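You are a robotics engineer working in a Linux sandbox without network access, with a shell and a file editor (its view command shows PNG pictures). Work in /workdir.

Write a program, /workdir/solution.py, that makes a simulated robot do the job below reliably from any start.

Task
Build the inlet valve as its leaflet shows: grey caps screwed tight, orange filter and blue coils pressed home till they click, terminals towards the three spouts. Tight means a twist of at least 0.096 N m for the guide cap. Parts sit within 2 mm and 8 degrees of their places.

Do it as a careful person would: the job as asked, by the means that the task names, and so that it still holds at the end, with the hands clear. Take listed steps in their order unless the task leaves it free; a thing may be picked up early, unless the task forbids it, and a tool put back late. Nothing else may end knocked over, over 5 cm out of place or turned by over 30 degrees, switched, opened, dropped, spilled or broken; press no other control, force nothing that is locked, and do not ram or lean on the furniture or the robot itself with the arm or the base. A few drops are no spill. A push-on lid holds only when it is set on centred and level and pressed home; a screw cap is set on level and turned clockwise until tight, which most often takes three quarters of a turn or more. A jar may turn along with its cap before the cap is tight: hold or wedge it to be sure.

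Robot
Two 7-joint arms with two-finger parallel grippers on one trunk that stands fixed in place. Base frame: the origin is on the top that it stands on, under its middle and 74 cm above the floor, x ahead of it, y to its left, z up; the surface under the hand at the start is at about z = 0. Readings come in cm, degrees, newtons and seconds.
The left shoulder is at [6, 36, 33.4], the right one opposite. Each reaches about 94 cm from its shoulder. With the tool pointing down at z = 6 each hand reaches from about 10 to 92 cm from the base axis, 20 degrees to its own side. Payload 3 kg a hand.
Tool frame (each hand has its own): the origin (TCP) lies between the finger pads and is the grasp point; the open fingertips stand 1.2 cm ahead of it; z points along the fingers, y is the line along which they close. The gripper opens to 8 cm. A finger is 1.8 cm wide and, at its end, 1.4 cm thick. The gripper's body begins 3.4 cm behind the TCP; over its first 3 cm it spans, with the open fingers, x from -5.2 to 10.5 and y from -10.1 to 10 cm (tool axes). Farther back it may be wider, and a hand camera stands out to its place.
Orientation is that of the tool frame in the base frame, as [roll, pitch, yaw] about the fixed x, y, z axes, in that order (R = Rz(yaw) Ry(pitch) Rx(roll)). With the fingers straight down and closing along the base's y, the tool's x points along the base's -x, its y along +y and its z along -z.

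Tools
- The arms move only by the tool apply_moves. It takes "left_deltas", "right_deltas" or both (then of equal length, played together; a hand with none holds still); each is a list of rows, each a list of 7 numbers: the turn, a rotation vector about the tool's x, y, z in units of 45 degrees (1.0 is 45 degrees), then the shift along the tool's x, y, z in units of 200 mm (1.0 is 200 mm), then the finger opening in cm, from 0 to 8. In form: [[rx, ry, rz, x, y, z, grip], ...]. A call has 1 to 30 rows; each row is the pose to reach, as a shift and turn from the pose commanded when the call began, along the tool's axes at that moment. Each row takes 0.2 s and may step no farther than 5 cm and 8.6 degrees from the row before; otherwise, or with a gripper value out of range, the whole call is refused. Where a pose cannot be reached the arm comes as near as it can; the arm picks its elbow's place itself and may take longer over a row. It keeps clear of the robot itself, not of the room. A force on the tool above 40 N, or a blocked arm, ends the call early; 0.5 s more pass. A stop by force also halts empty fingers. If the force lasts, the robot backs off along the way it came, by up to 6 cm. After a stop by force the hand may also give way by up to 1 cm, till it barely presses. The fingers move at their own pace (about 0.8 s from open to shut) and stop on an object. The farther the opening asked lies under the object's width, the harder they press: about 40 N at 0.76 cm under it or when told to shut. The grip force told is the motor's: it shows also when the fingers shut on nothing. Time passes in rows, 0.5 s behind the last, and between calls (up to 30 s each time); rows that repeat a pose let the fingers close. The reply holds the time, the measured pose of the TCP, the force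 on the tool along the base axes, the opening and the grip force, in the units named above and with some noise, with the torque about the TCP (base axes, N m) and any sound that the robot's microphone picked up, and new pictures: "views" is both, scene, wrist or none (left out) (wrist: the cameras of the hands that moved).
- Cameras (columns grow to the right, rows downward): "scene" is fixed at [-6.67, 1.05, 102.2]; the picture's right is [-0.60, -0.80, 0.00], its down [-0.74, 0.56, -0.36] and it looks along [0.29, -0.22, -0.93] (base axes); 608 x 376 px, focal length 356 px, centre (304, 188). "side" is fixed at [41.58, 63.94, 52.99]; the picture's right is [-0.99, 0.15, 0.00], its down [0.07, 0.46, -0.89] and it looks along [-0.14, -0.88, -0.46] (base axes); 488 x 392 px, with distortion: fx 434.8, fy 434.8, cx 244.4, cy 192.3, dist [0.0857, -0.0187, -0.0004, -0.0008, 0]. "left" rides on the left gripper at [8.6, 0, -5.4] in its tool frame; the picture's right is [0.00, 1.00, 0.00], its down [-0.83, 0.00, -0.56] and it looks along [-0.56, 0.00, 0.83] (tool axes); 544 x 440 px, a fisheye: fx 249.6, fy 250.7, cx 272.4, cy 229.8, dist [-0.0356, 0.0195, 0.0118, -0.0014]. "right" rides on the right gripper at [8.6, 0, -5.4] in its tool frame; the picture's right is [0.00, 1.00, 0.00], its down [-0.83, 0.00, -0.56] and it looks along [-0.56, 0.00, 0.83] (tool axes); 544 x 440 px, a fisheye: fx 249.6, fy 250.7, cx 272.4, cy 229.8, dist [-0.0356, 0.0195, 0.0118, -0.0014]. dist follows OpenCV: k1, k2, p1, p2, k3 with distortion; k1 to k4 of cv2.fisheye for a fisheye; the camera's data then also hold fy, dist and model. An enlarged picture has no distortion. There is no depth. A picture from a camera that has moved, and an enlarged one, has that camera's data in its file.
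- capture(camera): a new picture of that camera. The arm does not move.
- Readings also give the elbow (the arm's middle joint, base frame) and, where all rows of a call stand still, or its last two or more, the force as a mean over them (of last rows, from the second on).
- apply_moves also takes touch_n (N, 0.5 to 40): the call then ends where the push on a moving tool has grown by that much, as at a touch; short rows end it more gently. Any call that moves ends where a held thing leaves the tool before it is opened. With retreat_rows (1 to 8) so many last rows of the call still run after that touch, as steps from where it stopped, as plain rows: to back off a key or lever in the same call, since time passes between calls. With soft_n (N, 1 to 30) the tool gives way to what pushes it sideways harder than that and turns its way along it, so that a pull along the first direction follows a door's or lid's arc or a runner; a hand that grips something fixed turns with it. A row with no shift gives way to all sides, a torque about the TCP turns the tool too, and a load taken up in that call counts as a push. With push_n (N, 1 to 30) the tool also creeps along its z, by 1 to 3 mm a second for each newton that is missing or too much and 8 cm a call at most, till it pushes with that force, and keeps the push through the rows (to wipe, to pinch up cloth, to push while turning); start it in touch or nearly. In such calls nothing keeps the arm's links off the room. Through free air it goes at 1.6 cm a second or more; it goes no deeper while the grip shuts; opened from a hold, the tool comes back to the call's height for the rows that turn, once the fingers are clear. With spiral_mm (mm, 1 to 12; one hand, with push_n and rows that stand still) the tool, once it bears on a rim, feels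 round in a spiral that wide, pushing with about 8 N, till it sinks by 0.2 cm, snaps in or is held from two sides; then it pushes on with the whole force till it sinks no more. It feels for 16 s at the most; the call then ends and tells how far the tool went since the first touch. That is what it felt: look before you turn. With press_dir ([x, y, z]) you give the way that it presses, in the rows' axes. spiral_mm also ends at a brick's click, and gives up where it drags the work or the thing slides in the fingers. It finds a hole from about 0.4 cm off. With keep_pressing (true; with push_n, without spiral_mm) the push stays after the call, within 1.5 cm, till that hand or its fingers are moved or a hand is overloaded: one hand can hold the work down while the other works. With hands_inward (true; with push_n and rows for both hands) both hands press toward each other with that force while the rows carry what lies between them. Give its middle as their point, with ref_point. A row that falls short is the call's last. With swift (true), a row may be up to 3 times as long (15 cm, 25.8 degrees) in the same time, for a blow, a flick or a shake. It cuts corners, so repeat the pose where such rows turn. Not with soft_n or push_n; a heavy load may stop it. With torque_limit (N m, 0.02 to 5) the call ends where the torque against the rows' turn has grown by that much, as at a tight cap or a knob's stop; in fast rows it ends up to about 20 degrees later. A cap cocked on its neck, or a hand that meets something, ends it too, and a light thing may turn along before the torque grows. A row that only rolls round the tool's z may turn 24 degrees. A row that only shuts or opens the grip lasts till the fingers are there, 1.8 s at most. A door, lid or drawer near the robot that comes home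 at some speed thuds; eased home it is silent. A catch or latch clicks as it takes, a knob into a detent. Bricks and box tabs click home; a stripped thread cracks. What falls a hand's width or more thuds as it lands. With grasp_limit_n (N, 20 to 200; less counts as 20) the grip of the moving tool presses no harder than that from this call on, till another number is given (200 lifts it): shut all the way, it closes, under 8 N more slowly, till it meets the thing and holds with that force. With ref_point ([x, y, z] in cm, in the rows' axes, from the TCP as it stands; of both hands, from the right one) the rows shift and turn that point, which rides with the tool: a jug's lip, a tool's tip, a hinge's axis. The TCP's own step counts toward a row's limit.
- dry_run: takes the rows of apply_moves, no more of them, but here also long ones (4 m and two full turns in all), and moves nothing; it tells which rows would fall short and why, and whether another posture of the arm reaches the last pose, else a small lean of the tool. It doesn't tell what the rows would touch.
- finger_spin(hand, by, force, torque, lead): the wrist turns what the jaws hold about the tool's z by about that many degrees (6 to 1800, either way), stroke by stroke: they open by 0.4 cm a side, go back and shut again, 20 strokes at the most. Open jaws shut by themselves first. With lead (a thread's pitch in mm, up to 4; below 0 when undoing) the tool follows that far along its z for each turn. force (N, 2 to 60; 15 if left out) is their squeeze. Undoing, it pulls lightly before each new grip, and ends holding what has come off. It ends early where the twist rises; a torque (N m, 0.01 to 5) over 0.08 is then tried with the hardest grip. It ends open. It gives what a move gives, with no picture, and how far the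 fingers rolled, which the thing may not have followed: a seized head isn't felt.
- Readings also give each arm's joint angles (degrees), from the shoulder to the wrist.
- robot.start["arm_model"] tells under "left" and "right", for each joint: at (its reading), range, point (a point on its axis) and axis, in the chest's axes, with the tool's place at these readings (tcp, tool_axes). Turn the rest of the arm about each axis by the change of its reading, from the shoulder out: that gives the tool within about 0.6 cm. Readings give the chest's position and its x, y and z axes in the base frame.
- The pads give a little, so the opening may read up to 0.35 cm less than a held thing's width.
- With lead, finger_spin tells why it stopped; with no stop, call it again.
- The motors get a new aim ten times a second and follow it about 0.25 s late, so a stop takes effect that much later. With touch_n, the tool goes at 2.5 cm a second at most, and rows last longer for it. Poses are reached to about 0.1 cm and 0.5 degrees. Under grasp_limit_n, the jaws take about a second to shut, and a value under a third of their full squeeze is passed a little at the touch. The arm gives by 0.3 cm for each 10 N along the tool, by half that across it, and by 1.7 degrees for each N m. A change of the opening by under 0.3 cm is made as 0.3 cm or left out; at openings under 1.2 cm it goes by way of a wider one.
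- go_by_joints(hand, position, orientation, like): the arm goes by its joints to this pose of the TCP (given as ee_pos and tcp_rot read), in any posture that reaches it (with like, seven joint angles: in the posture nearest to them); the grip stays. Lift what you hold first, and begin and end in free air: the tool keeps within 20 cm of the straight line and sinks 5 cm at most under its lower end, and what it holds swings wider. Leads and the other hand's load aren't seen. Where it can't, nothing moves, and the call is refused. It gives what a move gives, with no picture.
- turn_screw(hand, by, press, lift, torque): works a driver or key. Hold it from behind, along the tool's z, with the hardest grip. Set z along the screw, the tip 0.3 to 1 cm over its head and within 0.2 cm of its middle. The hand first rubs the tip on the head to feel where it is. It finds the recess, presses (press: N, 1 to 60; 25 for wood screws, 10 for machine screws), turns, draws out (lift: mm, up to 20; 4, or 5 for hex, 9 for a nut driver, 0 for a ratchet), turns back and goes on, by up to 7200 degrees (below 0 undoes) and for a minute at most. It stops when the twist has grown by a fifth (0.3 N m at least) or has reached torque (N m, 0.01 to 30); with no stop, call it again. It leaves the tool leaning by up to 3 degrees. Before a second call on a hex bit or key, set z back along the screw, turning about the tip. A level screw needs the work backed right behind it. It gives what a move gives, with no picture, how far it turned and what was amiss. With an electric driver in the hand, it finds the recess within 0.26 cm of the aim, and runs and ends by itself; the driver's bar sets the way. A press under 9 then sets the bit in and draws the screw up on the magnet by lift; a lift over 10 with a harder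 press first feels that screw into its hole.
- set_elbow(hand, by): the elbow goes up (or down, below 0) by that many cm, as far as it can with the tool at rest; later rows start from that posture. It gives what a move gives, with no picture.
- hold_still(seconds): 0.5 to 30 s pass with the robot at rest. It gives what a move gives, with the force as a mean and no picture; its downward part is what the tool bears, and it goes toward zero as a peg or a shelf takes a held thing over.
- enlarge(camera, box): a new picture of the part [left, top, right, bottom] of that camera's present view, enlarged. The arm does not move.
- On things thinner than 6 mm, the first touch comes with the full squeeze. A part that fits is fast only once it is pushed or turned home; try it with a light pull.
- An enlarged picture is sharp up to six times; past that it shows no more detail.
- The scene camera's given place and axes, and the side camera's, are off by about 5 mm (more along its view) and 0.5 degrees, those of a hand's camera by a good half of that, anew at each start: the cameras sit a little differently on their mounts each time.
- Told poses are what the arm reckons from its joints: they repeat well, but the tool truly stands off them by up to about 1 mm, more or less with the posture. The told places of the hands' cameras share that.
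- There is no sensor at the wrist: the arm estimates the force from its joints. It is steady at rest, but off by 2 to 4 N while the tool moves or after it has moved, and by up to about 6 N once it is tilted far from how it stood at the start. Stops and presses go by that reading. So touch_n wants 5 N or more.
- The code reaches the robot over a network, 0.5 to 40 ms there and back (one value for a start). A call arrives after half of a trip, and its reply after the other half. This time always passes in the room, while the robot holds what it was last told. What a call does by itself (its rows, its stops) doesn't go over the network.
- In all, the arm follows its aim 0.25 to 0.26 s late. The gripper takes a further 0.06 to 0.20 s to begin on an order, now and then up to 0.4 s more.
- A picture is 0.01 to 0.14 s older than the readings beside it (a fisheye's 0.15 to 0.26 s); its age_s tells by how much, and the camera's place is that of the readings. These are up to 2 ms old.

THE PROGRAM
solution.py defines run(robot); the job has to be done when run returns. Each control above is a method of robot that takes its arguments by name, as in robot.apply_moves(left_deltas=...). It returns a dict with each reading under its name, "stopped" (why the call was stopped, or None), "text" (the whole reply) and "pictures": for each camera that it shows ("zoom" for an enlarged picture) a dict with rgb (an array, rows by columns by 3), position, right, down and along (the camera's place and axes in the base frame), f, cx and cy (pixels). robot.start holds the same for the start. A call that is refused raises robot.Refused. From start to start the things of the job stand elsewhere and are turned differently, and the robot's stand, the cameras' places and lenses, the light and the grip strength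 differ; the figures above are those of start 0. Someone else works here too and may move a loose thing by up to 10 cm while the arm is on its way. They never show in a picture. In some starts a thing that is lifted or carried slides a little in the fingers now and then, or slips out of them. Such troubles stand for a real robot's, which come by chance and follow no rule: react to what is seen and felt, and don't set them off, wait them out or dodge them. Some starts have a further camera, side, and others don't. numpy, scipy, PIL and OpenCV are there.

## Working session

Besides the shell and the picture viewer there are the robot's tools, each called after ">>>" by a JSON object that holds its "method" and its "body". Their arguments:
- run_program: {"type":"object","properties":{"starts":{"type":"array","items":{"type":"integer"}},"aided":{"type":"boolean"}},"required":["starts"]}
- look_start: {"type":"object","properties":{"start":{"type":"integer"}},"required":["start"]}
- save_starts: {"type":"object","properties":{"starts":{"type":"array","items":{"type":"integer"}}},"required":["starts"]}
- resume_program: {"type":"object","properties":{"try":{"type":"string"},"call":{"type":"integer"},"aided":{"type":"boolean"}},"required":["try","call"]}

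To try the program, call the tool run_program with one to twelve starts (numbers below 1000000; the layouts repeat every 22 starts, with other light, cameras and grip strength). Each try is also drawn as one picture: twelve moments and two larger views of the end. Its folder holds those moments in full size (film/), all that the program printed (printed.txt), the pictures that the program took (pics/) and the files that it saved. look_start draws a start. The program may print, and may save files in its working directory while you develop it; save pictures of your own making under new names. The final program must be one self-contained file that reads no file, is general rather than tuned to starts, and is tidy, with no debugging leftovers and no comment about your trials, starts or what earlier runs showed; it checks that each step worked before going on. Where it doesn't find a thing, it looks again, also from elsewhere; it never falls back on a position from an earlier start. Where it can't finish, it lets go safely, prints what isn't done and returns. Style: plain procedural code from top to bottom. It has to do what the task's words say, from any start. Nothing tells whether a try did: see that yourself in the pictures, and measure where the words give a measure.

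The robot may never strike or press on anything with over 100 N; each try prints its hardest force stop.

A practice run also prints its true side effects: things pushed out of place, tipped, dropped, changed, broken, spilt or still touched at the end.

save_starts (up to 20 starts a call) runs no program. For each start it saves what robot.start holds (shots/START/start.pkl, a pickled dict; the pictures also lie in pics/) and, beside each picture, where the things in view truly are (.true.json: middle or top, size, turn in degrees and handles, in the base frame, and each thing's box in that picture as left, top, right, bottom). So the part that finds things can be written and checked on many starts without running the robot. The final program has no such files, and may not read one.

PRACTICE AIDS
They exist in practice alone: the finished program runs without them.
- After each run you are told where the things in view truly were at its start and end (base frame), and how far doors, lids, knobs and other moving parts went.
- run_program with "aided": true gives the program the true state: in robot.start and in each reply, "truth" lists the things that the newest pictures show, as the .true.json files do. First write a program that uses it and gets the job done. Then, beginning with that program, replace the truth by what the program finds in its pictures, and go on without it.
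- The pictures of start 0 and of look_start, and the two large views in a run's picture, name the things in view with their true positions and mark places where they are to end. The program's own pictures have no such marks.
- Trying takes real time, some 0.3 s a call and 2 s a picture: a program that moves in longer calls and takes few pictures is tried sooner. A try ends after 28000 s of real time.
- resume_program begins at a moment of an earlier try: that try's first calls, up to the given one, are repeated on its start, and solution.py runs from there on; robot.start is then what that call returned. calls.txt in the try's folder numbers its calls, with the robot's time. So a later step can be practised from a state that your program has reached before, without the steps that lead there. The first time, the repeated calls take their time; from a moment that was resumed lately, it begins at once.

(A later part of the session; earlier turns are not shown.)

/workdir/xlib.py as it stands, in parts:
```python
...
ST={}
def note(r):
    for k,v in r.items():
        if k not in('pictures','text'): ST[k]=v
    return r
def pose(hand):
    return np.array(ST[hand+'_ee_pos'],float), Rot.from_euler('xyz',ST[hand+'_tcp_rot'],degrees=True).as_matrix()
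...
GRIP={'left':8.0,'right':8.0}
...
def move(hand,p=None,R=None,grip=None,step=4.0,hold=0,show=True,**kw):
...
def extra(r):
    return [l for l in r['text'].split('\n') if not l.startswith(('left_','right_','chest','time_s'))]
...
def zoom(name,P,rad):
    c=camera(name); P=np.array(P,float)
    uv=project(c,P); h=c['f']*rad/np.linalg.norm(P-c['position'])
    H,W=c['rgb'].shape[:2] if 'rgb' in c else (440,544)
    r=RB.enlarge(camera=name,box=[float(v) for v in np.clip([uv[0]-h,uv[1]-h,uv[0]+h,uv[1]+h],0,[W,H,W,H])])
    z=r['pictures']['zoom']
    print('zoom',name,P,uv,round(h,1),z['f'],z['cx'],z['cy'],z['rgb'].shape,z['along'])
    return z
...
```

View /workdir/v/a.png

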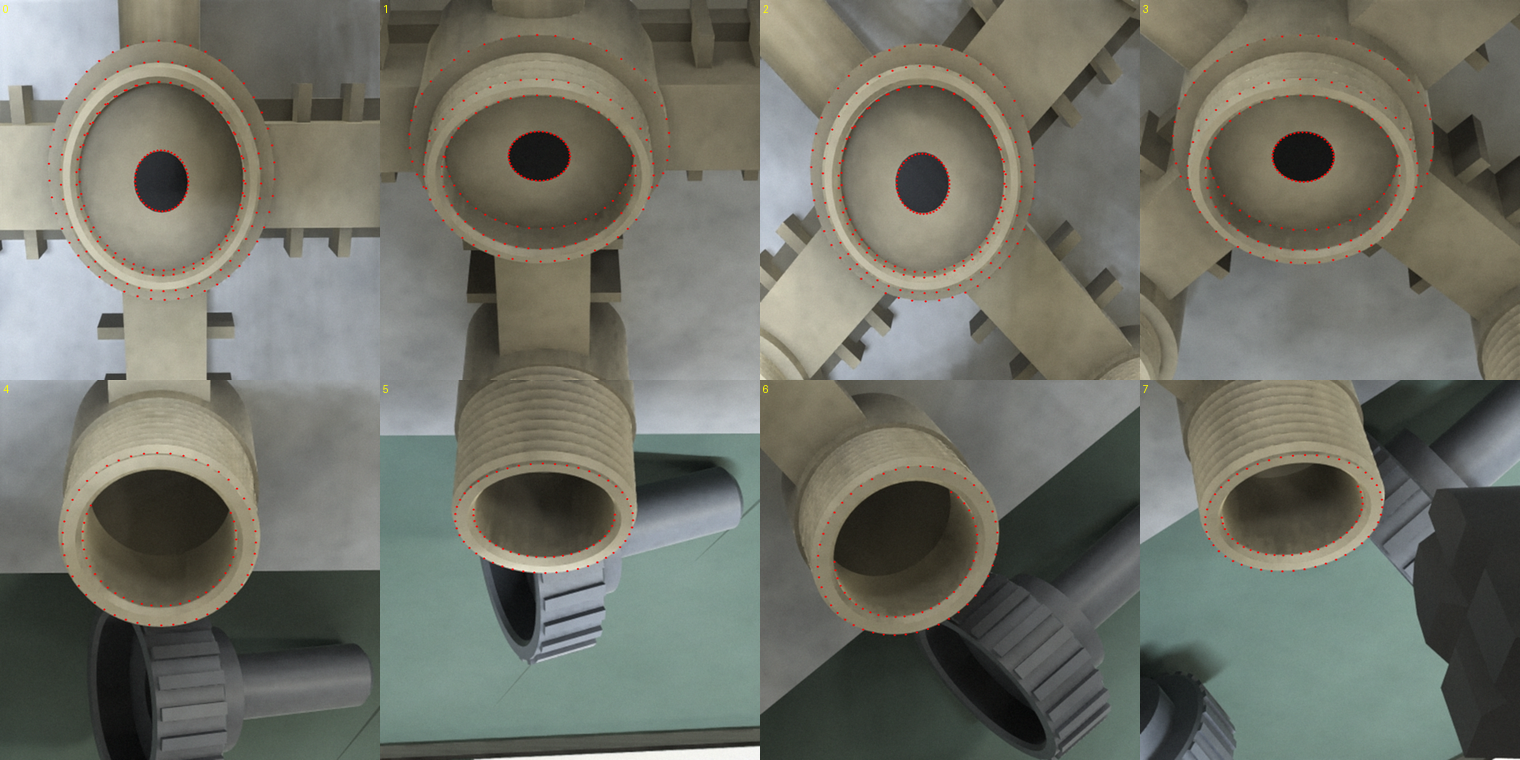

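```bash
cd /workdir; ls; cat kin.py; cat xlib.py
```

```text
e.py
kin.py
m1.py
m2.py
m3.py
m4.py
meas.py
mont.py
pics
runs
shots
solution.py
start0
tools.py
v
xlib.py
import numpy as np
from scipy.spatial.transform import Rotation as Rot
UP = np.array([0.0, 0.0, 1.0])
SHOULDER = {"left": np.array([6.0, 36.0, 33.4]), "right": np.array([6.0, -36.0, 33.4])}
MIRROR = {"left": -1.0, "right": 1.0}
LIMITS = np.array([[-164, 164], [-99, 99], [-164, 164], [6, 174], [-164, 164], [-33, 179], [-209, 119]], float)
DH_A = [0, 0, 0, 8.25, -8.25, 0, 8.8]
DH_D = [0, 0, 31.6, 0, 38.4, 0, 0]
DH_T = [0, -1, 1, 1, -1, 1, 1]
TOOL = 20.7

def frames(hand, q):
    q = np.atleast_2d(q); m = MIRROR[hand]
    th = np.radians(q * [m, 1, m, -1, m, -1, m] + [0, 0, 0, 0, 0, 180, 180])
    n = len(q)
    R = np.tile(np.eye(3), (n, 1, 1)); p = np.tile(SHOULDER[hand], (n, 1))
    Rs, ps = [], []
    for j in range(7):
        x, y, z = R[..., 0], R[..., 1], R[..., 2]
        if DH_T[j]:
            y, z = DH_T[j] * z, -DH_T[j] * y
        p = p + DH_A[j] * x + DH_D[j] * z
        c, s = np.cos(th[:, j:j + 1]), np.sin(th[:, j:j + 1])
        R = np.stack([c * x + s * y, c * y - s * x, z], -1)
        Rs.append(R); ps.append(p)
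    ps[6] = p + TOOL * R[..., 2]
    return np.stack(Rs, 1), np.stack(ps, 1)

def dot(a, b):
    return (a * b).sum(-1)

def unit(v):
    v = np.asarray(v, float)
    return v / (np.linalg.norm(v, axis=-1, keepdims=True) + 1e-12)

def wrap(a):
    return (a + 180.0) % 360.0 - 180.0

def postures(hand, p, R, step=4.0):
    m = MIRROR[hand]
    r7 = np.tile(np.arange(-207.0, 118.0, step), 4)
    n = len(r7) // 4
    wrist_side, shoulder_side = np.repeat([1, 1, -1, -1], n), np.repeat([1, -1, 1, -1], n)
    t7 = np.radians(m * r7 + 180)[:, None]
    x6 = np.cos(t7) * R[:, 0] - np.sin(t7) * R[:, 1]
    y6 = -R[:, 2]
    D = p - TOOL * R[:, 2] - DH_A[6] * x6 - SHOULDER[hand]
    L = np.linalg.norm(D, axis=1)
    a, b = np.hypot(DH_D[2], DH_A[3]), np.hypot(DH_D[4], DH_A[3])
    bend_a, bend_b = np.arctan2(DH_A[3], DH_D[2]), np.arctan2(DH_A[3], DH_D[4])
    with np.errstate(invalid="ignore"):
        t4 = np.arccos((a * a + b * b - L * L) / (2 * a * b)) - np.pi - bend_a - bend_b
        beta = np.arccos((b * b + L * L - a * a) / (2 * b * L)) + bend_b
        dx, dy = dot(D, x6), dot(D, y6)
        t6 = np.pi / 2 - np.arctan2(dy, dx) - wrist_side * np.arccos(L * np.cos(beta) / np.hypot(dx, dy))
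    s6, c6, s4, c4 = (f(t)[:, None] for t in (t6, t4) for f in (np.sin, np.cos))
    z5, x5 = s6 * x6 + c6 * y6, c6 * x6 - s6 * y6
    x4 = -unit(D - dot(D, z5)[:, None] * z5)
    z4 = np.cross(x4, z5)
    t5 = np.arctan2(-dot(x5, z4), dot(x5, x4))
    z3, x3 = s4 * x4 + c4 * z5, c4 * x4 - s4 * z5
    t2 = shoulder_side * np.arccos(np.clip(z3[:, 2], -1, 1))
    t1 = np.arctan2(shoulder_side * z3[:, 1], shoulder_side * z3[:, 0])
    t3 = np.arctan2(-shoulder_side * z4[:, 2], -shoulder_side * x3[:, 2])
    q = np.degrees(np.stack([m * t1, t2, m * t3, -t4, m * t5, np.pi - t6, t1], 1))
    q[:, 5], q[:, 6] = wrap(q[:, 5]), r7
    return q[np.all((q >= LIMITS[:, 0]) & (q <= LIMITS[:, 1]), 1)]

def down(yaw):
    c, s = np.cos(np.radians(yaw)), np.sin(np.radians(yaw))
    return np.array([[c, s, 0], [s, -c, 0], [0, 0, -1.0]])

import time
np.set_printoptions(precision=2,suppress=True,linewidth=170)
ST={}
def note(r):
    for k,v in r.items():
        if k not in('pictures','text'): ST[k]=v
    return r
def pose(hand):
    return np.array(ST[hand+'_ee_pos'],float), Rot.from_euler('xyz',ST[hand+'_tcp_rot'],degrees=True).as_matrix()
def joints(hand): return np.array(ST[hand+'_joint angles'],float)
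GRIP={'left':8.0,'right':8.0}
def rows_to(hand,p,R,grip,step=4.0,turn=8.0,hold=0):
    p0,R0=pose(hand)
    d=R0.T@(np.asarray(p,float)-p0); w=Rot.from_matrix(R0.T@R).as_rotvec(degrees=True)
    n=int(max(1,np.ceil(np.linalg.norm(d)/step),np.ceil(np.linalg.norm(w)/turn)))
    return [[*map(float,w*min(k,n)/n/45),*map(float,d*min(k,n)/n/20),float(grip)] for k in range(1,n+1+hold)]
def move(hand,p=None,R=None,grip=None,step=4.0,hold=0,show=True,**kw):
    p0,R0=pose(hand)
    p=p0 if p is None else np.array(p,float); R=R0 if R is None else R
    if grip is not None: GRIP[hand]=grip
    rows=rows_to(hand,p,R,GRIP[hand],step,hold=hold)
    r=note(RB.apply_moves(**{hand+'_deltas':rows[:30]},**kw))
    p1,R1=pose(hand)
    if show: print('move',hand,p,'err',p1-p,Rot.from_matrix(R.T@R1).as_rotvec(degrees=True),'q',joints(hand),'F',ST[hand+'_force'],'T',ST[hand+'_wrist_torque'],'op',ST[hand+'_opening'],ST[hand+'_gripper_force'],'t',ST['time_s'],r['stopped'],extra(r))
    return r
def extra(r):
    return [l for l in r['text'].split('\n') if not l.startswith(('left_','right_','chest','time_s'))]
def goq(hand,q):
    Rs,ps=frames(hand,np.array(q,float))
    r=note(RB.go_by_joints(hand=hand,position=[float(v) for v in ps[0,6]],orientation=[float(v) for v in Rot.from_matrix(Rs[0,6]).as_euler('xyz',degrees=True)],like=[float(v) for v in q]))
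    print('goq',hand,q,'dq',joints(hand)-q,'err',pose(hand)[0]-ps[0,6],'t',ST['time_s'],r['stopped'],extra(r))
    return r
def near(hand,p,R,q0=None):
    q=postures(hand,np.array(p,float),R,2.0); q0=joints(hand) if q0 is None else q0
    marg=np.minimum(q-LIMITS[:,0],LIMITS[:,1]-q)
    c=np.linalg.norm(q-q0,axis=1)+10*np.maximum(0,15-marg).sum(1)
    return q[np.argmin(c)]
def project(c,P):
    P=np.asarray(P,float)-c['position']
    x,y,z=P@c['right'],P@c['down'],P@c['along']
    m=c.get('model')
    if m=='fisheye':
        r=np.hypot(x,y)+1e-12; t=np.arctan2(r,z); k=c['dist']
        td=t*(1+k[0]*t**2+k[1]*t**4+k[2]*t**6+k[3]*t**8)
        u,v=x/r*td,y/r*td
    else:
        u,v=x/z,y/z
        if m=='radial':
            k=c['dist'];r2=u*u+v*v;g=1+k[0]*r2+k[1]*r2**2+k[4]*r2**3
            u,v=u*g+2*k[2]*u*v+k[3]*(r2+2*u*u),v*g+k[2]*(r2+2*v*v)+2*k[3]*u*v
    return np.stack([c['cx']+c['f']*u,c['cy']+c.get('fy',c['f'])*v],-1)
def camera(name):
    c=dict(RB.start['pictures'][name]) if name in RB.start['pictures'] else dict(CAM0[name])
    if name in SHOULDER:
        p,R=pose(name)
        c['position']=p+R@[8.6,0,-5.4]; c['right']=R[:,1]; c['down']=R@unit([-.8263,0,-.5632]); c['along']=R@unit([-.5632,0,.8263])
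    return c
CAM0={n:dict(f=249.6,fy=250.7,cx=272.4,cy=229.8,dist=[-0.0356, 0.0195, 0.0118, -0.0014],model='fisheye') for n in SHOULDER}
def zoom(name,P,rad):
    c=camera(name); P=np.array(P,float)
    uv=project(c,P); h=c['f']*rad/np.linalg.norm(P-c['position'])
    H,W=c['rgb'].shape[:2] if 'rgb' in c else (440,544)
    r=RB.enlarge(camera=name,box=[float(v) for v in np.clip([uv[0]-h,uv[1]-h,uv[0]+h,uv[1]+h],0,[W,H,W,H])])
    z=r['pictures']['zoom']
    print('zoom',name,P,uv,round(h,1),z['f'],z['cx'],z['cy'],z['rgb'].shape,z['along'])
    return z
def run(robot):
    global RB
    RB=robot; note(robot.start)
    for h in GRIP: GRIP[h]=8.0 if ST[h+'_opening']>7.9 else (ST[h+'_opening'] if ST[h+'_gripper_force']<5 else 0)
    main(robot)
def view(h,P,yaw,off,height,rad,tilt=0):
    R=down(yaw)
    P=np.array(P,float)
    p=P+off*R[:,0]; p[2]=height
    go(h,p,R)
    return zoom(h,P,rad)
def go(h,p,R,safe=13):
    p0,R0=pose(h)
    if np.linalg.norm(Rot.from_matrix(R0.T@R).as_rotvec(degrees=True))>5 or np.hypot(*(p-p0)[:2])>8:
        if p0[2]<safe-0.5: move(h,[p0[0],p0[1],safe],R0,show=False)
        goq(h,near(h,[p[0],p[1],max(safe,p[2])],R))
    move(h,p,R)
```

```bash
cd /workdir; cat tools.py; cat meas.py; cat e.py; cat mont.py
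```

```text
import json,pickle,glob,os
import numpy as np, cv2
from PIL import Image
from mont import mont
def load(png):
    d=json.load(open(png[:-4]+'.json'))
    for k in ('position','right','down','along','dist'):
        if k in d: d[k]=np.array(d[k],float)
    d['rgb']=np.array(Image.open(png).convert('RGB'))
    return d
def proj(c,P):
    P=np.asarray(P,float)-c['position']
    x,y,z=P@c['right'],P@c['down'],P@c['along']
    m=c.get('model')
    if m=='fisheye':
        r=np.hypot(x,y)+1e-12; t=np.arctan2(r,z); k=c['dist']
        td=t*(1+k[0]*t**2+k[1]*t**4+k[2]*t**6+k[3]*t**8)
        u,v=x/r*td,y/r*td
    else:
        u,v=x/z,y/z
        if m=='radial':
            k=c['dist'];r2=u*u+v*v;g=1+k[0]*r2+k[1]*r2**2+k[4]*r2**3
            u,v=u*g+2*k[2]*u*v+k[3]*(r2+2*u*u),v*g+k[2]*(r2+2*v*v)+2*k[3]*u*v
    return np.stack([c['cx']+c['f']*u,c['cy']+c.get('fy',c['f'])*v],-1)
def ortho(c,x0,x1,y0,y1,s,z=0):
    xs=x1-np.arange(int((x1-x0)*s))/s; ys=y1-np.arange(int((y1-y0)*s))/s
    X,Y=np.meshgrid(xs,ys,indexing='ij')
    uv=proj(c,np.stack([X,Y,X*0+z],-1)).astype(np.float32)
    return cv2.remap(c['rgb'],uv[...,0],uv[...,1],cv2.INTER_CUBIC)
def truth(s): return json.load(open(f'/workdir/shots/{s}/pics/000_scene.true.json'))['things']
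from tools import *
from scipy.spatial.transform import Rotation as Rot
from scipy.optimize import least_squares
from scipy.ndimage import map_coordinates, gaussian_filter
np.set_printoptions(precision=3,suppress=True,linewidth=170)
def fixcam(c,h):
    A=np.stack([c['right'],c['down'],c['along']],1)
    B=A@Rot.from_rotvec(h[3:6]*np.pi/180).as_matrix()
    d=dict(c); d['position']=c['position']+A@h[:3]; d['right'],d['down'],d['along']=B.T
    return d
def circle(c,r,a0=0,a1=360,n=60):
    a=np.radians(np.linspace(a0,a1,n,endpoint=False))
    P=np.array(c)+r*np.c_[np.cos(a),np.sin(a),0*a]; T=np.c_[-np.sin(a),np.cos(a),0*a]
    return P,T
def facing(cam,c):
    d=cam['position']-c; return np.degrees(np.arctan2(d[1],d[0]))
def line(a,b,n=20):
    a,b=np.array(a,float),np.array(b,float)
    return a+(b-a)*np.linspace(.1,.9,n)[:,None],np.tile((b-a)/np.linalg.norm(b-a),(n,1))
def sil(cam,c,r,z0,z1,n=15):
    d=cam['position']-c; a=np.arctan2(d[1],d[0]); b=np.arccos(r/np.hypot(d[0],d[1]))
    out=[]
    for s in (1,-1):
        p=np.array([c[0]+r*np.cos(a+s*b),c[1]+r*np.sin(a+s*b),0])
        out.append(line(p+[0,0,z0],p+[0,0,z1],n))
    return out
def match(c,P,T,w):
    uv=proj(c,P); t=proj(c,P+1e-3*T)-uv; t/=np.linalg.norm(t,axis=1)[:,None]; n=np.c_[t[:,1],-t[:,0]]
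    if 'g' not in c: c['g']=gaussian_filter(np.sqrt(c['rgb'].astype(float)+5)*16,(1,1,0))
    s=np.arange(-w,w+.01,.5)
    v=0
    for k in (-2,0,2):
        q=uv[:,None]+s[None,:,None]*n[:,None]+k*t[:,None]
        v=v+np.stack([map_coordinates(c['g'][...,i],[q[...,1],q[...,0]],order=1,mode='nearest') for i in range(3)],-1)/3
    g=np.linalg.norm(np.gradient(v,axis=1)*2,axis=-1)
    i=np.clip(g.argmax(1),1,len(s)-2); k=np.arange(len(i))
    a,b,d=g[k,i-1],g[k,i],g[k,i+1]
    o=s[i]+.5*np.clip(.5*(a-d)/(a-2*b+d-1e-9),-1,1)
    H,W=c['rgb'].shape[:2]
    ok=(b>2.5)&(b>=a)&(b>=d)&(uv>3).all(1)&(uv[:,0]<W-3)&(uv[:,1]<H-3)
    return uv+o[:,None]*n,n,ok
def fit(cams,model,x0,free,ws=(12,8,5,3,3),prior=None):
    names=list(x0); x=dict(x0)
    def build(x):
        h=np.array([x.get(k,0) for k in ('hx','hy','hz','rx','ry','rz')])
        out=[]
        for i,c in enumerate(cams):
            d=fixcam(c,h); d['cx']=d['cx']+x.get('dc',0); d['cy']=d['cy']+x.get('dc',0)
            E=model(x,d,i); out.append((d,np.vstack([e[0] for e in E]),np.vstack([e[1] for e in E])))
        return out
    for c in cams: c['g']=gaussian_filter(np.sqrt(c['rgb'].astype(float)+5)*16,(1,1,0))
    for w in ws:
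        M=[match(d,P,T,w) for d,P,T in build(x)]
        def res(v):
            y=dict(x); y.update(zip(free,v))
            r=[(((proj(d,P)-q)*n).sum(1))[ok] for (d,P,T),(q,n,ok) in zip(build(y),M)]
            return np.concatenate(r+[[ (y[k]-x0[k])/s for k,s in (prior or {}).items()]])
        s=least_squares(res,[x[k] for k in free],loss='cauchy',f_scale=max(.5,w/5),x_scale='jac',max_nfev=15)
        x.update(zip(free,s.x))
    print('med',np.median(np.abs(s.fun)).round(2),len(s.fun),{k:round(float(x[k]),3) for k in free})
    ims=[]
    for d,P,T in build(x):
        im=d['rgb'].copy()
        for u,v in proj(d,P): cv2.circle(im,(int(round(u*16)),int(round(v*16))),14,(255,0,0),-1,cv2.LINE_AA,4)
        ims.append(im)
    return x,ims
H0=dict(zip(('hx','hy','hz','rx','ry','rz'),[0.335,0.327,0.223,-0.203,0.112,0.41]))
def part_edges(cam,R,p,rings=(),boxes=(),circles=(),sils=(),segs=(),cache=None):
    eye=R.T@(cam['position']-p); c={'position':eye}
    E=[circle([0,0,z],r,n=48) for r,z in circles]+[line(a,b,8) for a,b in segs]
    for r,z0,z1 in sils:
        E+=sil(c,np.zeros(3),min(r,np.hypot(*eye[:2])-1e-3),z0,z1,10)
    P=np.vstack([e[0] for e in E]);T=np.vstack([e[1] for e in E])
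    if cache is None or 'v' not in cache:
        d=eye-P; d/=np.linalg.norm(d,axis=1)[:,None]
        Q=P[:,None]+d[:,None]*np.arange(.04,5,.04)[None,:,None]
        r=np.hypot(Q[...,0],Q[...,1]); hit=np.zeros(r.shape,bool); e=.012
        for ri,ro,z0,z1 in rings: hit|=(r>=ri+e*(ri>0))&(r<ro-e)&(Q[...,2]>z0+e)&(Q[...,2]<z1-e)
        for b in boxes:
            b=np.array(b).reshape(3,2); hit|=((Q>b[:,0]+e)&(Q<b[:,1]-e)).all(-1)
        v=~hit.any(1)
        if cache is not None: cache['v']=v
    else: v=cache['v']
    return [(P[v]@R.T+p,T[v]@R.T)]
def fitpart(cams,model,x0,free,ws=(14,10,6,4,3),**kw):
    x=dict(H0);x.update(x0)
    for w in ws:
        C={}
        import io,contextlib
        with contextlib.redirect_stdout(io.StringIO() if w!=ws[-1] else __import__('sys').stdout):
            x,ims=fit(cams,lambda x,c,i:part_edges(c,cache=C.setdefault(i,{}),**model(x,i)),x,free,ws=(w,),**kw)
    return x,ims
def Rz(a): return Rot.from_euler('z',a,degrees=True).as_matrix()
def main(robot):
    h='left'
    goq(h,near(h,[32,0,20],down(180)))
    for g in (8,4,1.5):
        move(h,grip=g,hold=5); time.sleep(0.6)
        p,R=pose(h)
        for s in (-1,1): zoom(h,p+R@[0.5,s*(g/2+1.2),-1],2.6)
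    move(h,grip=8,hold=5)
    for name,P,rad,yaws in (('cap',[36,-17.1,1.5],3.3,(167,120,210)),('cap',[36.9,-27.1,1.5],3.3,(90,130,180)),('coil',[38.2,-33.8,1.4],3.2,(66,110,150)),('dia',[21.3,-3,.7],1.8,(180,130)),('pl',[24.5,4,2.3],2.0,(180,130)),('fi',[31.6,13,1.4],2.2,(180,130))):
        for yaw in yaws:
          for off,z in ((-5,9),(1.5,7)):
            try:
                if off<0 and name=='coil' and yaw>100: continue
                R=down(yaw); p=np.array([P[0],P[1],z])+off*R[:,0]
                go(h,p,R); time.sleep(0.6); zoom(h,P,rad)
            except (robot.Refused,ValueError) as e: print(e)
import sys
from PIL import Image, ImageDraw
def mont(files,out,cols=3,scale=1.0,labels=None):
    ims=[Image.open(f).convert('RGB') if isinstance(f,str) else Image.fromarray(f) for f in files]
    ims=[i.resize((int(i.width*scale),int(i.height*scale)),Image.LANCZOS) if scale!=1 else i for i in ims]
    w=max(i.width for i in ims);h=max(i.height for i in ims)
    rows=(len(ims)+cols-1)//cols
    M=Image.new('RGB',(w*cols,h*rows))
    d=ImageDraw.Draw(M)
    for k,i in enumerate(ims):
        M.paste(i,((k%cols)*w,(k//cols)*h))
        l=labels[k] if labels else (files[k][-28:] if isinstance(files[k],str) else str(k))
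        d.text(((k%cols)*w+3,(k//cols)*h+3),l,fill=(255,255,0))
    M.save(out)
if __name__=='__main__':
    mont(sys.argv[4:],sys.argv[1],int(sys.argv[2]),float(sys.argv[3]))
```

View /workdir/start0/pics/000_scene.png

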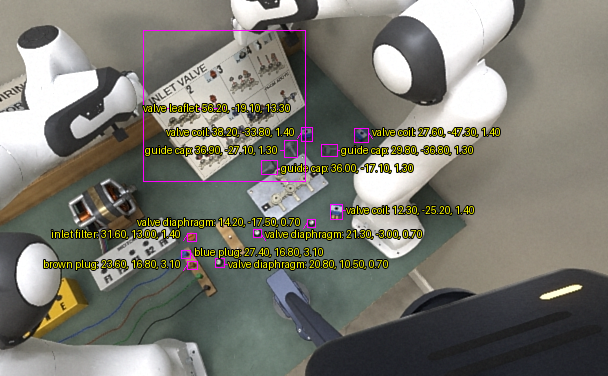

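```bash
cd /workdir; ls runs runs/009_start0/pics | head -70; python3 mont.py v/a.png 6 0.45 $(ls runs/009_start0/pics/*zoom.png | head -34); python3 mont.py v/b.png 2 1.2 shots/0/pics/000_side.png shots/0/pics/000_scene.png shots/0/pics/000_left.png shots/0/pics/000_right.png
```

```text
runs:
003_start0
004_start0
005_start0
006_start0
007_start0
008_start0
009_start0

runs/009_start0/pics:
000_left.json
000_left.png
000_right.json
000_right.png
000_scene.json
000_scene.png
000_side.json
000_side.png
003_zoom.json
003_zoom.png
004_zoom.json
004_zoom.png
007_zoom.json
007_zoom.png
008_zoom.json
008_zoom.png
010_zoom.json
010_zoom.png
011_zoom.json
011_zoom.png
016_zoom.json
016_zoom.png
018_zoom.json
018_zoom.png
023_zoom.json
023_zoom.png
025_zoom.json
025_zoom.png
030_zoom.json
030_zoom.png
033_zoom.json
033_zoom.png
038_zoom.json
038_zoom.png
040_zoom.json
040_zoom.png
045_zoom.json
045_zoom.png
047_zoom.json
047_zoom.png
052_zoom.json
052_zoom.png
054_zoom.json
054_zoom.png
059_zoom.json
059_zoom.png
061_zoom.json
061_zoom.png
066_zoom.json
066_zoom.png
071_zoom.json
071_zoom.png
076_zoom.json
076_zoom.png
078_zoom.json
078_zoom.png
083_zoom.json
083_zoom.png
085_zoom.json
085_zoom.png
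```

View /workdir/v/a.png

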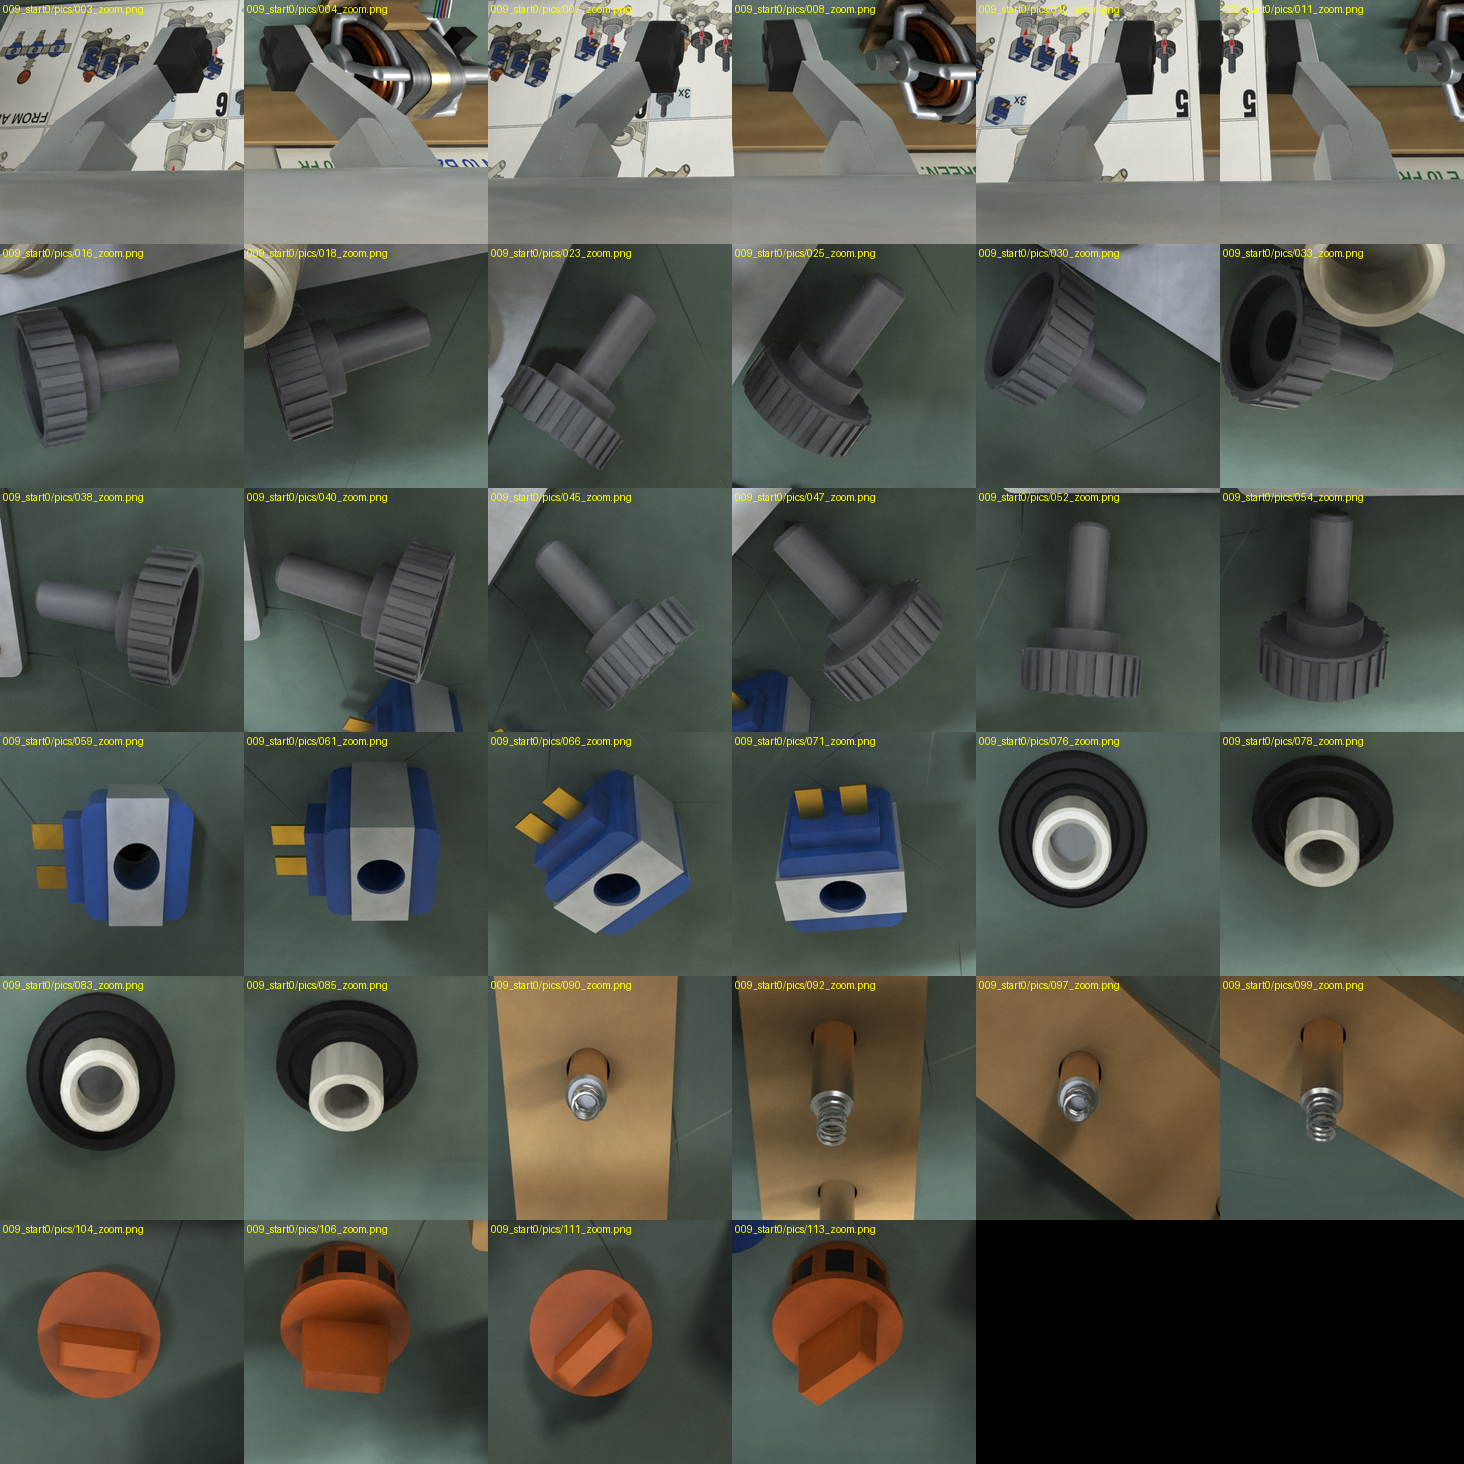

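View /workdir/v/b.png

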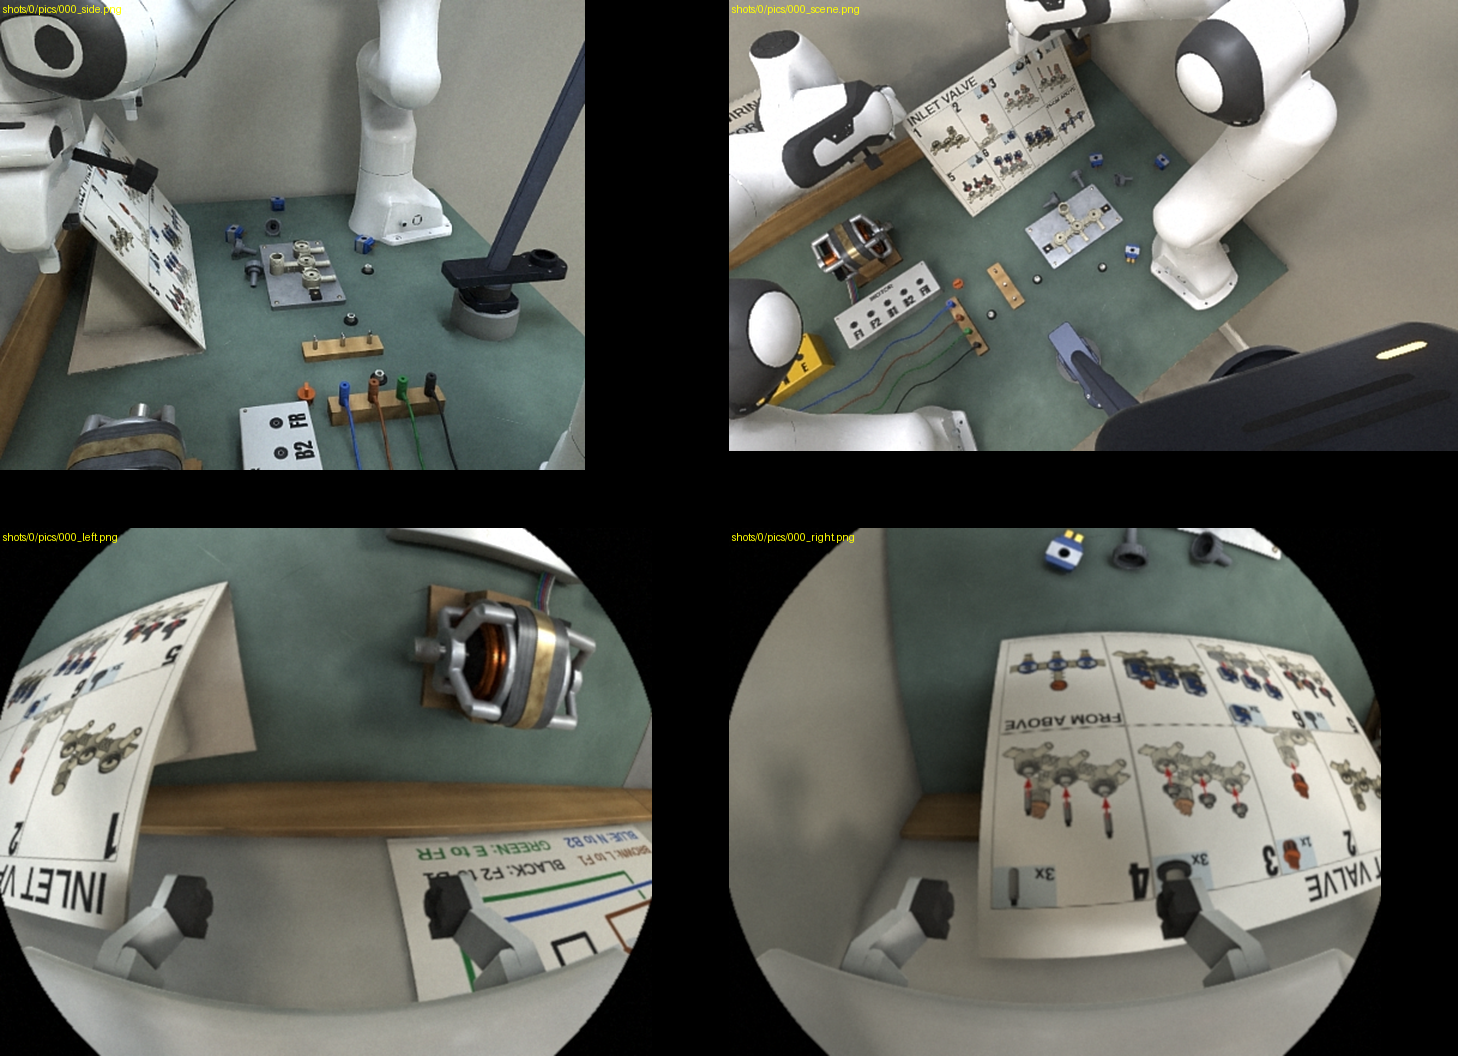

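```bash
cd /workdir; python3 -c "
from tools import *
for t in truth(0): print({k:v for k,v in t.items() if k!='box'})
"
cat >> xlib.py <<'EOF'
def truth(name,near_xy):
    out=[]
    for c in ('scene','left'):
        r=RB.capture(camera=c)
        out+=[t for t in r['truth'] if t['name']==name]
        if out and min(np.hypot(*(np.array(t[KEY][:2])-near_xy)) for t in out)<1: break
    return min(out,key=lambda t:np.hypot(*(np.array(t[KEY][:2])-near_xy)))
def still(hand,n,**kw):
    r=note(RB.apply_moves(**{hand+'_deltas':[[0,0,0,0,0,0,float(GRIP[hand])]]*n},**kw))
    p1,R1=pose(hand)
    print('still',kw,p1,'F',ST[hand+'_force'],'T',ST[hand+'_wrist_torque'],'op',ST[hand+'_opening'],ST[hand+'_gripper_force'],'t',ST['time_s'],r['stopped'],extra(r))
    return r
def settle(h,p,R,tol=0.03,n=4):
    for k in range(n):
        move(h,p,R,show=False)
        e=pose(h)[0]-p
        if np.hypot(*e[:2])<tol: break
    print('settle',k,e,Rot.from_matrix(R.T@pose(h)[1]).as_rotvec(degrees=True))
def inhand(h,rad=2.5,dz=1.0):
    time.sleep(.6); p,R=pose(h); return zoom(h,p+dz*R[:,2],rad)
EOF
```

```text
{'name': 'valve diaphragm', 'centre': [20.8, 10.5, 0.7], 'size': [2.4, 2.4, 1.3], 'yaw': 129.0, 'tilt': 0, 'foot_top_z': [0.0, 1.3]}
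{'name': 'valve plunger', 'centre': [20.3, 4.0, 1.9], 'size': [0.7, 0.7, 3.2], 'yaw': 90.0, 'tilt': 0, 'foot_top_z': [0.3, 3.5]}
{'name': 'valve diaphragm', 'centre': [14.2, -17.5, 0.7], 'size': [2.4, 2.4, 1.3], 'yaw': -150.0, 'tilt': 0, 'foot_top_z': [0.0, 1.3]}
{'name': 'valve plunger', 'centre': [24.5, 4.0, 1.9], 'size': [0.7, 0.7, 3.2], 'yaw': 90.0, 'tilt': 0, 'foot_top_z': [0.3, 3.5]}
{'name': 'valve diaphragm', 'centre': [21.3, -3.0, 0.7], 'size': [2.4, 2.4, 1.3], 'yaw': -49.0, 'tilt': 0, 'foot_top_z': [0.0, 1.3]}
{'name': 'valve plunger', 'centre': [28.7, 4.0, 1.9], 'size': [0.7, 0.7, 3.2], 'yaw': 90.0, 'tilt': 0, 'foot_top_z': [0.3, 3.5]}
{'name': 'guide cap', 'centre': [36.0, -17.1, 1.3], 'size': [3.7, 3.7, 4.7], 'yaw': 77.0, 'tilt': 111, 'foot_top_z': [-1.3, 4.0]}
{'name': 'valve coil', 'centre': [38.2, -33.8, 1.4], 'size': [3.2, 4.2, 2.8], 'yaw': -114.0, 'tilt': 0, 'foot_top_z': [0.0, 2.8]}
{'name': 'guide cap', 'centre': [29.8, -36.8, 1.3], 'size': [3.7, 3.7, 4.7], 'yaw': -108.0, 'tilt': 111, 'foot_top_z': [-1.2, 3.9]}
{'name': 'valve coil', 'centre': [12.3, -25.2, 1.4], 'size': [3.2, 4.2, 2.8], 'yaw': -136.0, 'tilt': 0, 'foot_top_z': [0.0, 2.8]}
{'name': 'guide cap', 'centre': [36.9, -27.1, 1.3], 'size': [3.7, 3.7, 4.7], 'yaw': 175.0, 'tilt': 111, 'foot_top_z': [-1.2, 3.9]}
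{'name': 'valve coil', 'centre': [27.6, -47.3, 1.4], 'size': [3.2, 4.2, 2.8], 'yaw': -175.0, 'tilt': 0, 'foot_top_z': [0.0, 2.8]}
{'name': 'inlet filter', 'centre': [31.6, 13.0, 1.4], 'size': [2.4, 2.4, 2.8], 'yaw': -97.0, 'tilt': 0, 'foot_top_z': [0.0, 2.8]}
{'name': 'valve leaflet', 'centre': [56.2, -19.1, 13.3], 'size': [42.0, 19.3, 26.5], 'yaw': -85.0, 'tilt': 0, 'foot_top_z': [0.0, 26.5]}
{'name': 'blue plug', 'centre': [27.4, 16.8, 3.1], 'size': [2.2, 1.3, 4.9], 'yaw': 90.0, 'tilt': 0, 'foot_top_z': [0.6, 5.5]}
{'name': 'brown plug', 'centre': [23.6, 16.8, 3.1], 'size': [2.2, 1.3, 4.9], 'yaw': 90.0, 'tilt': 0, 'foot_top_z': [0.6, 5.5]}
```

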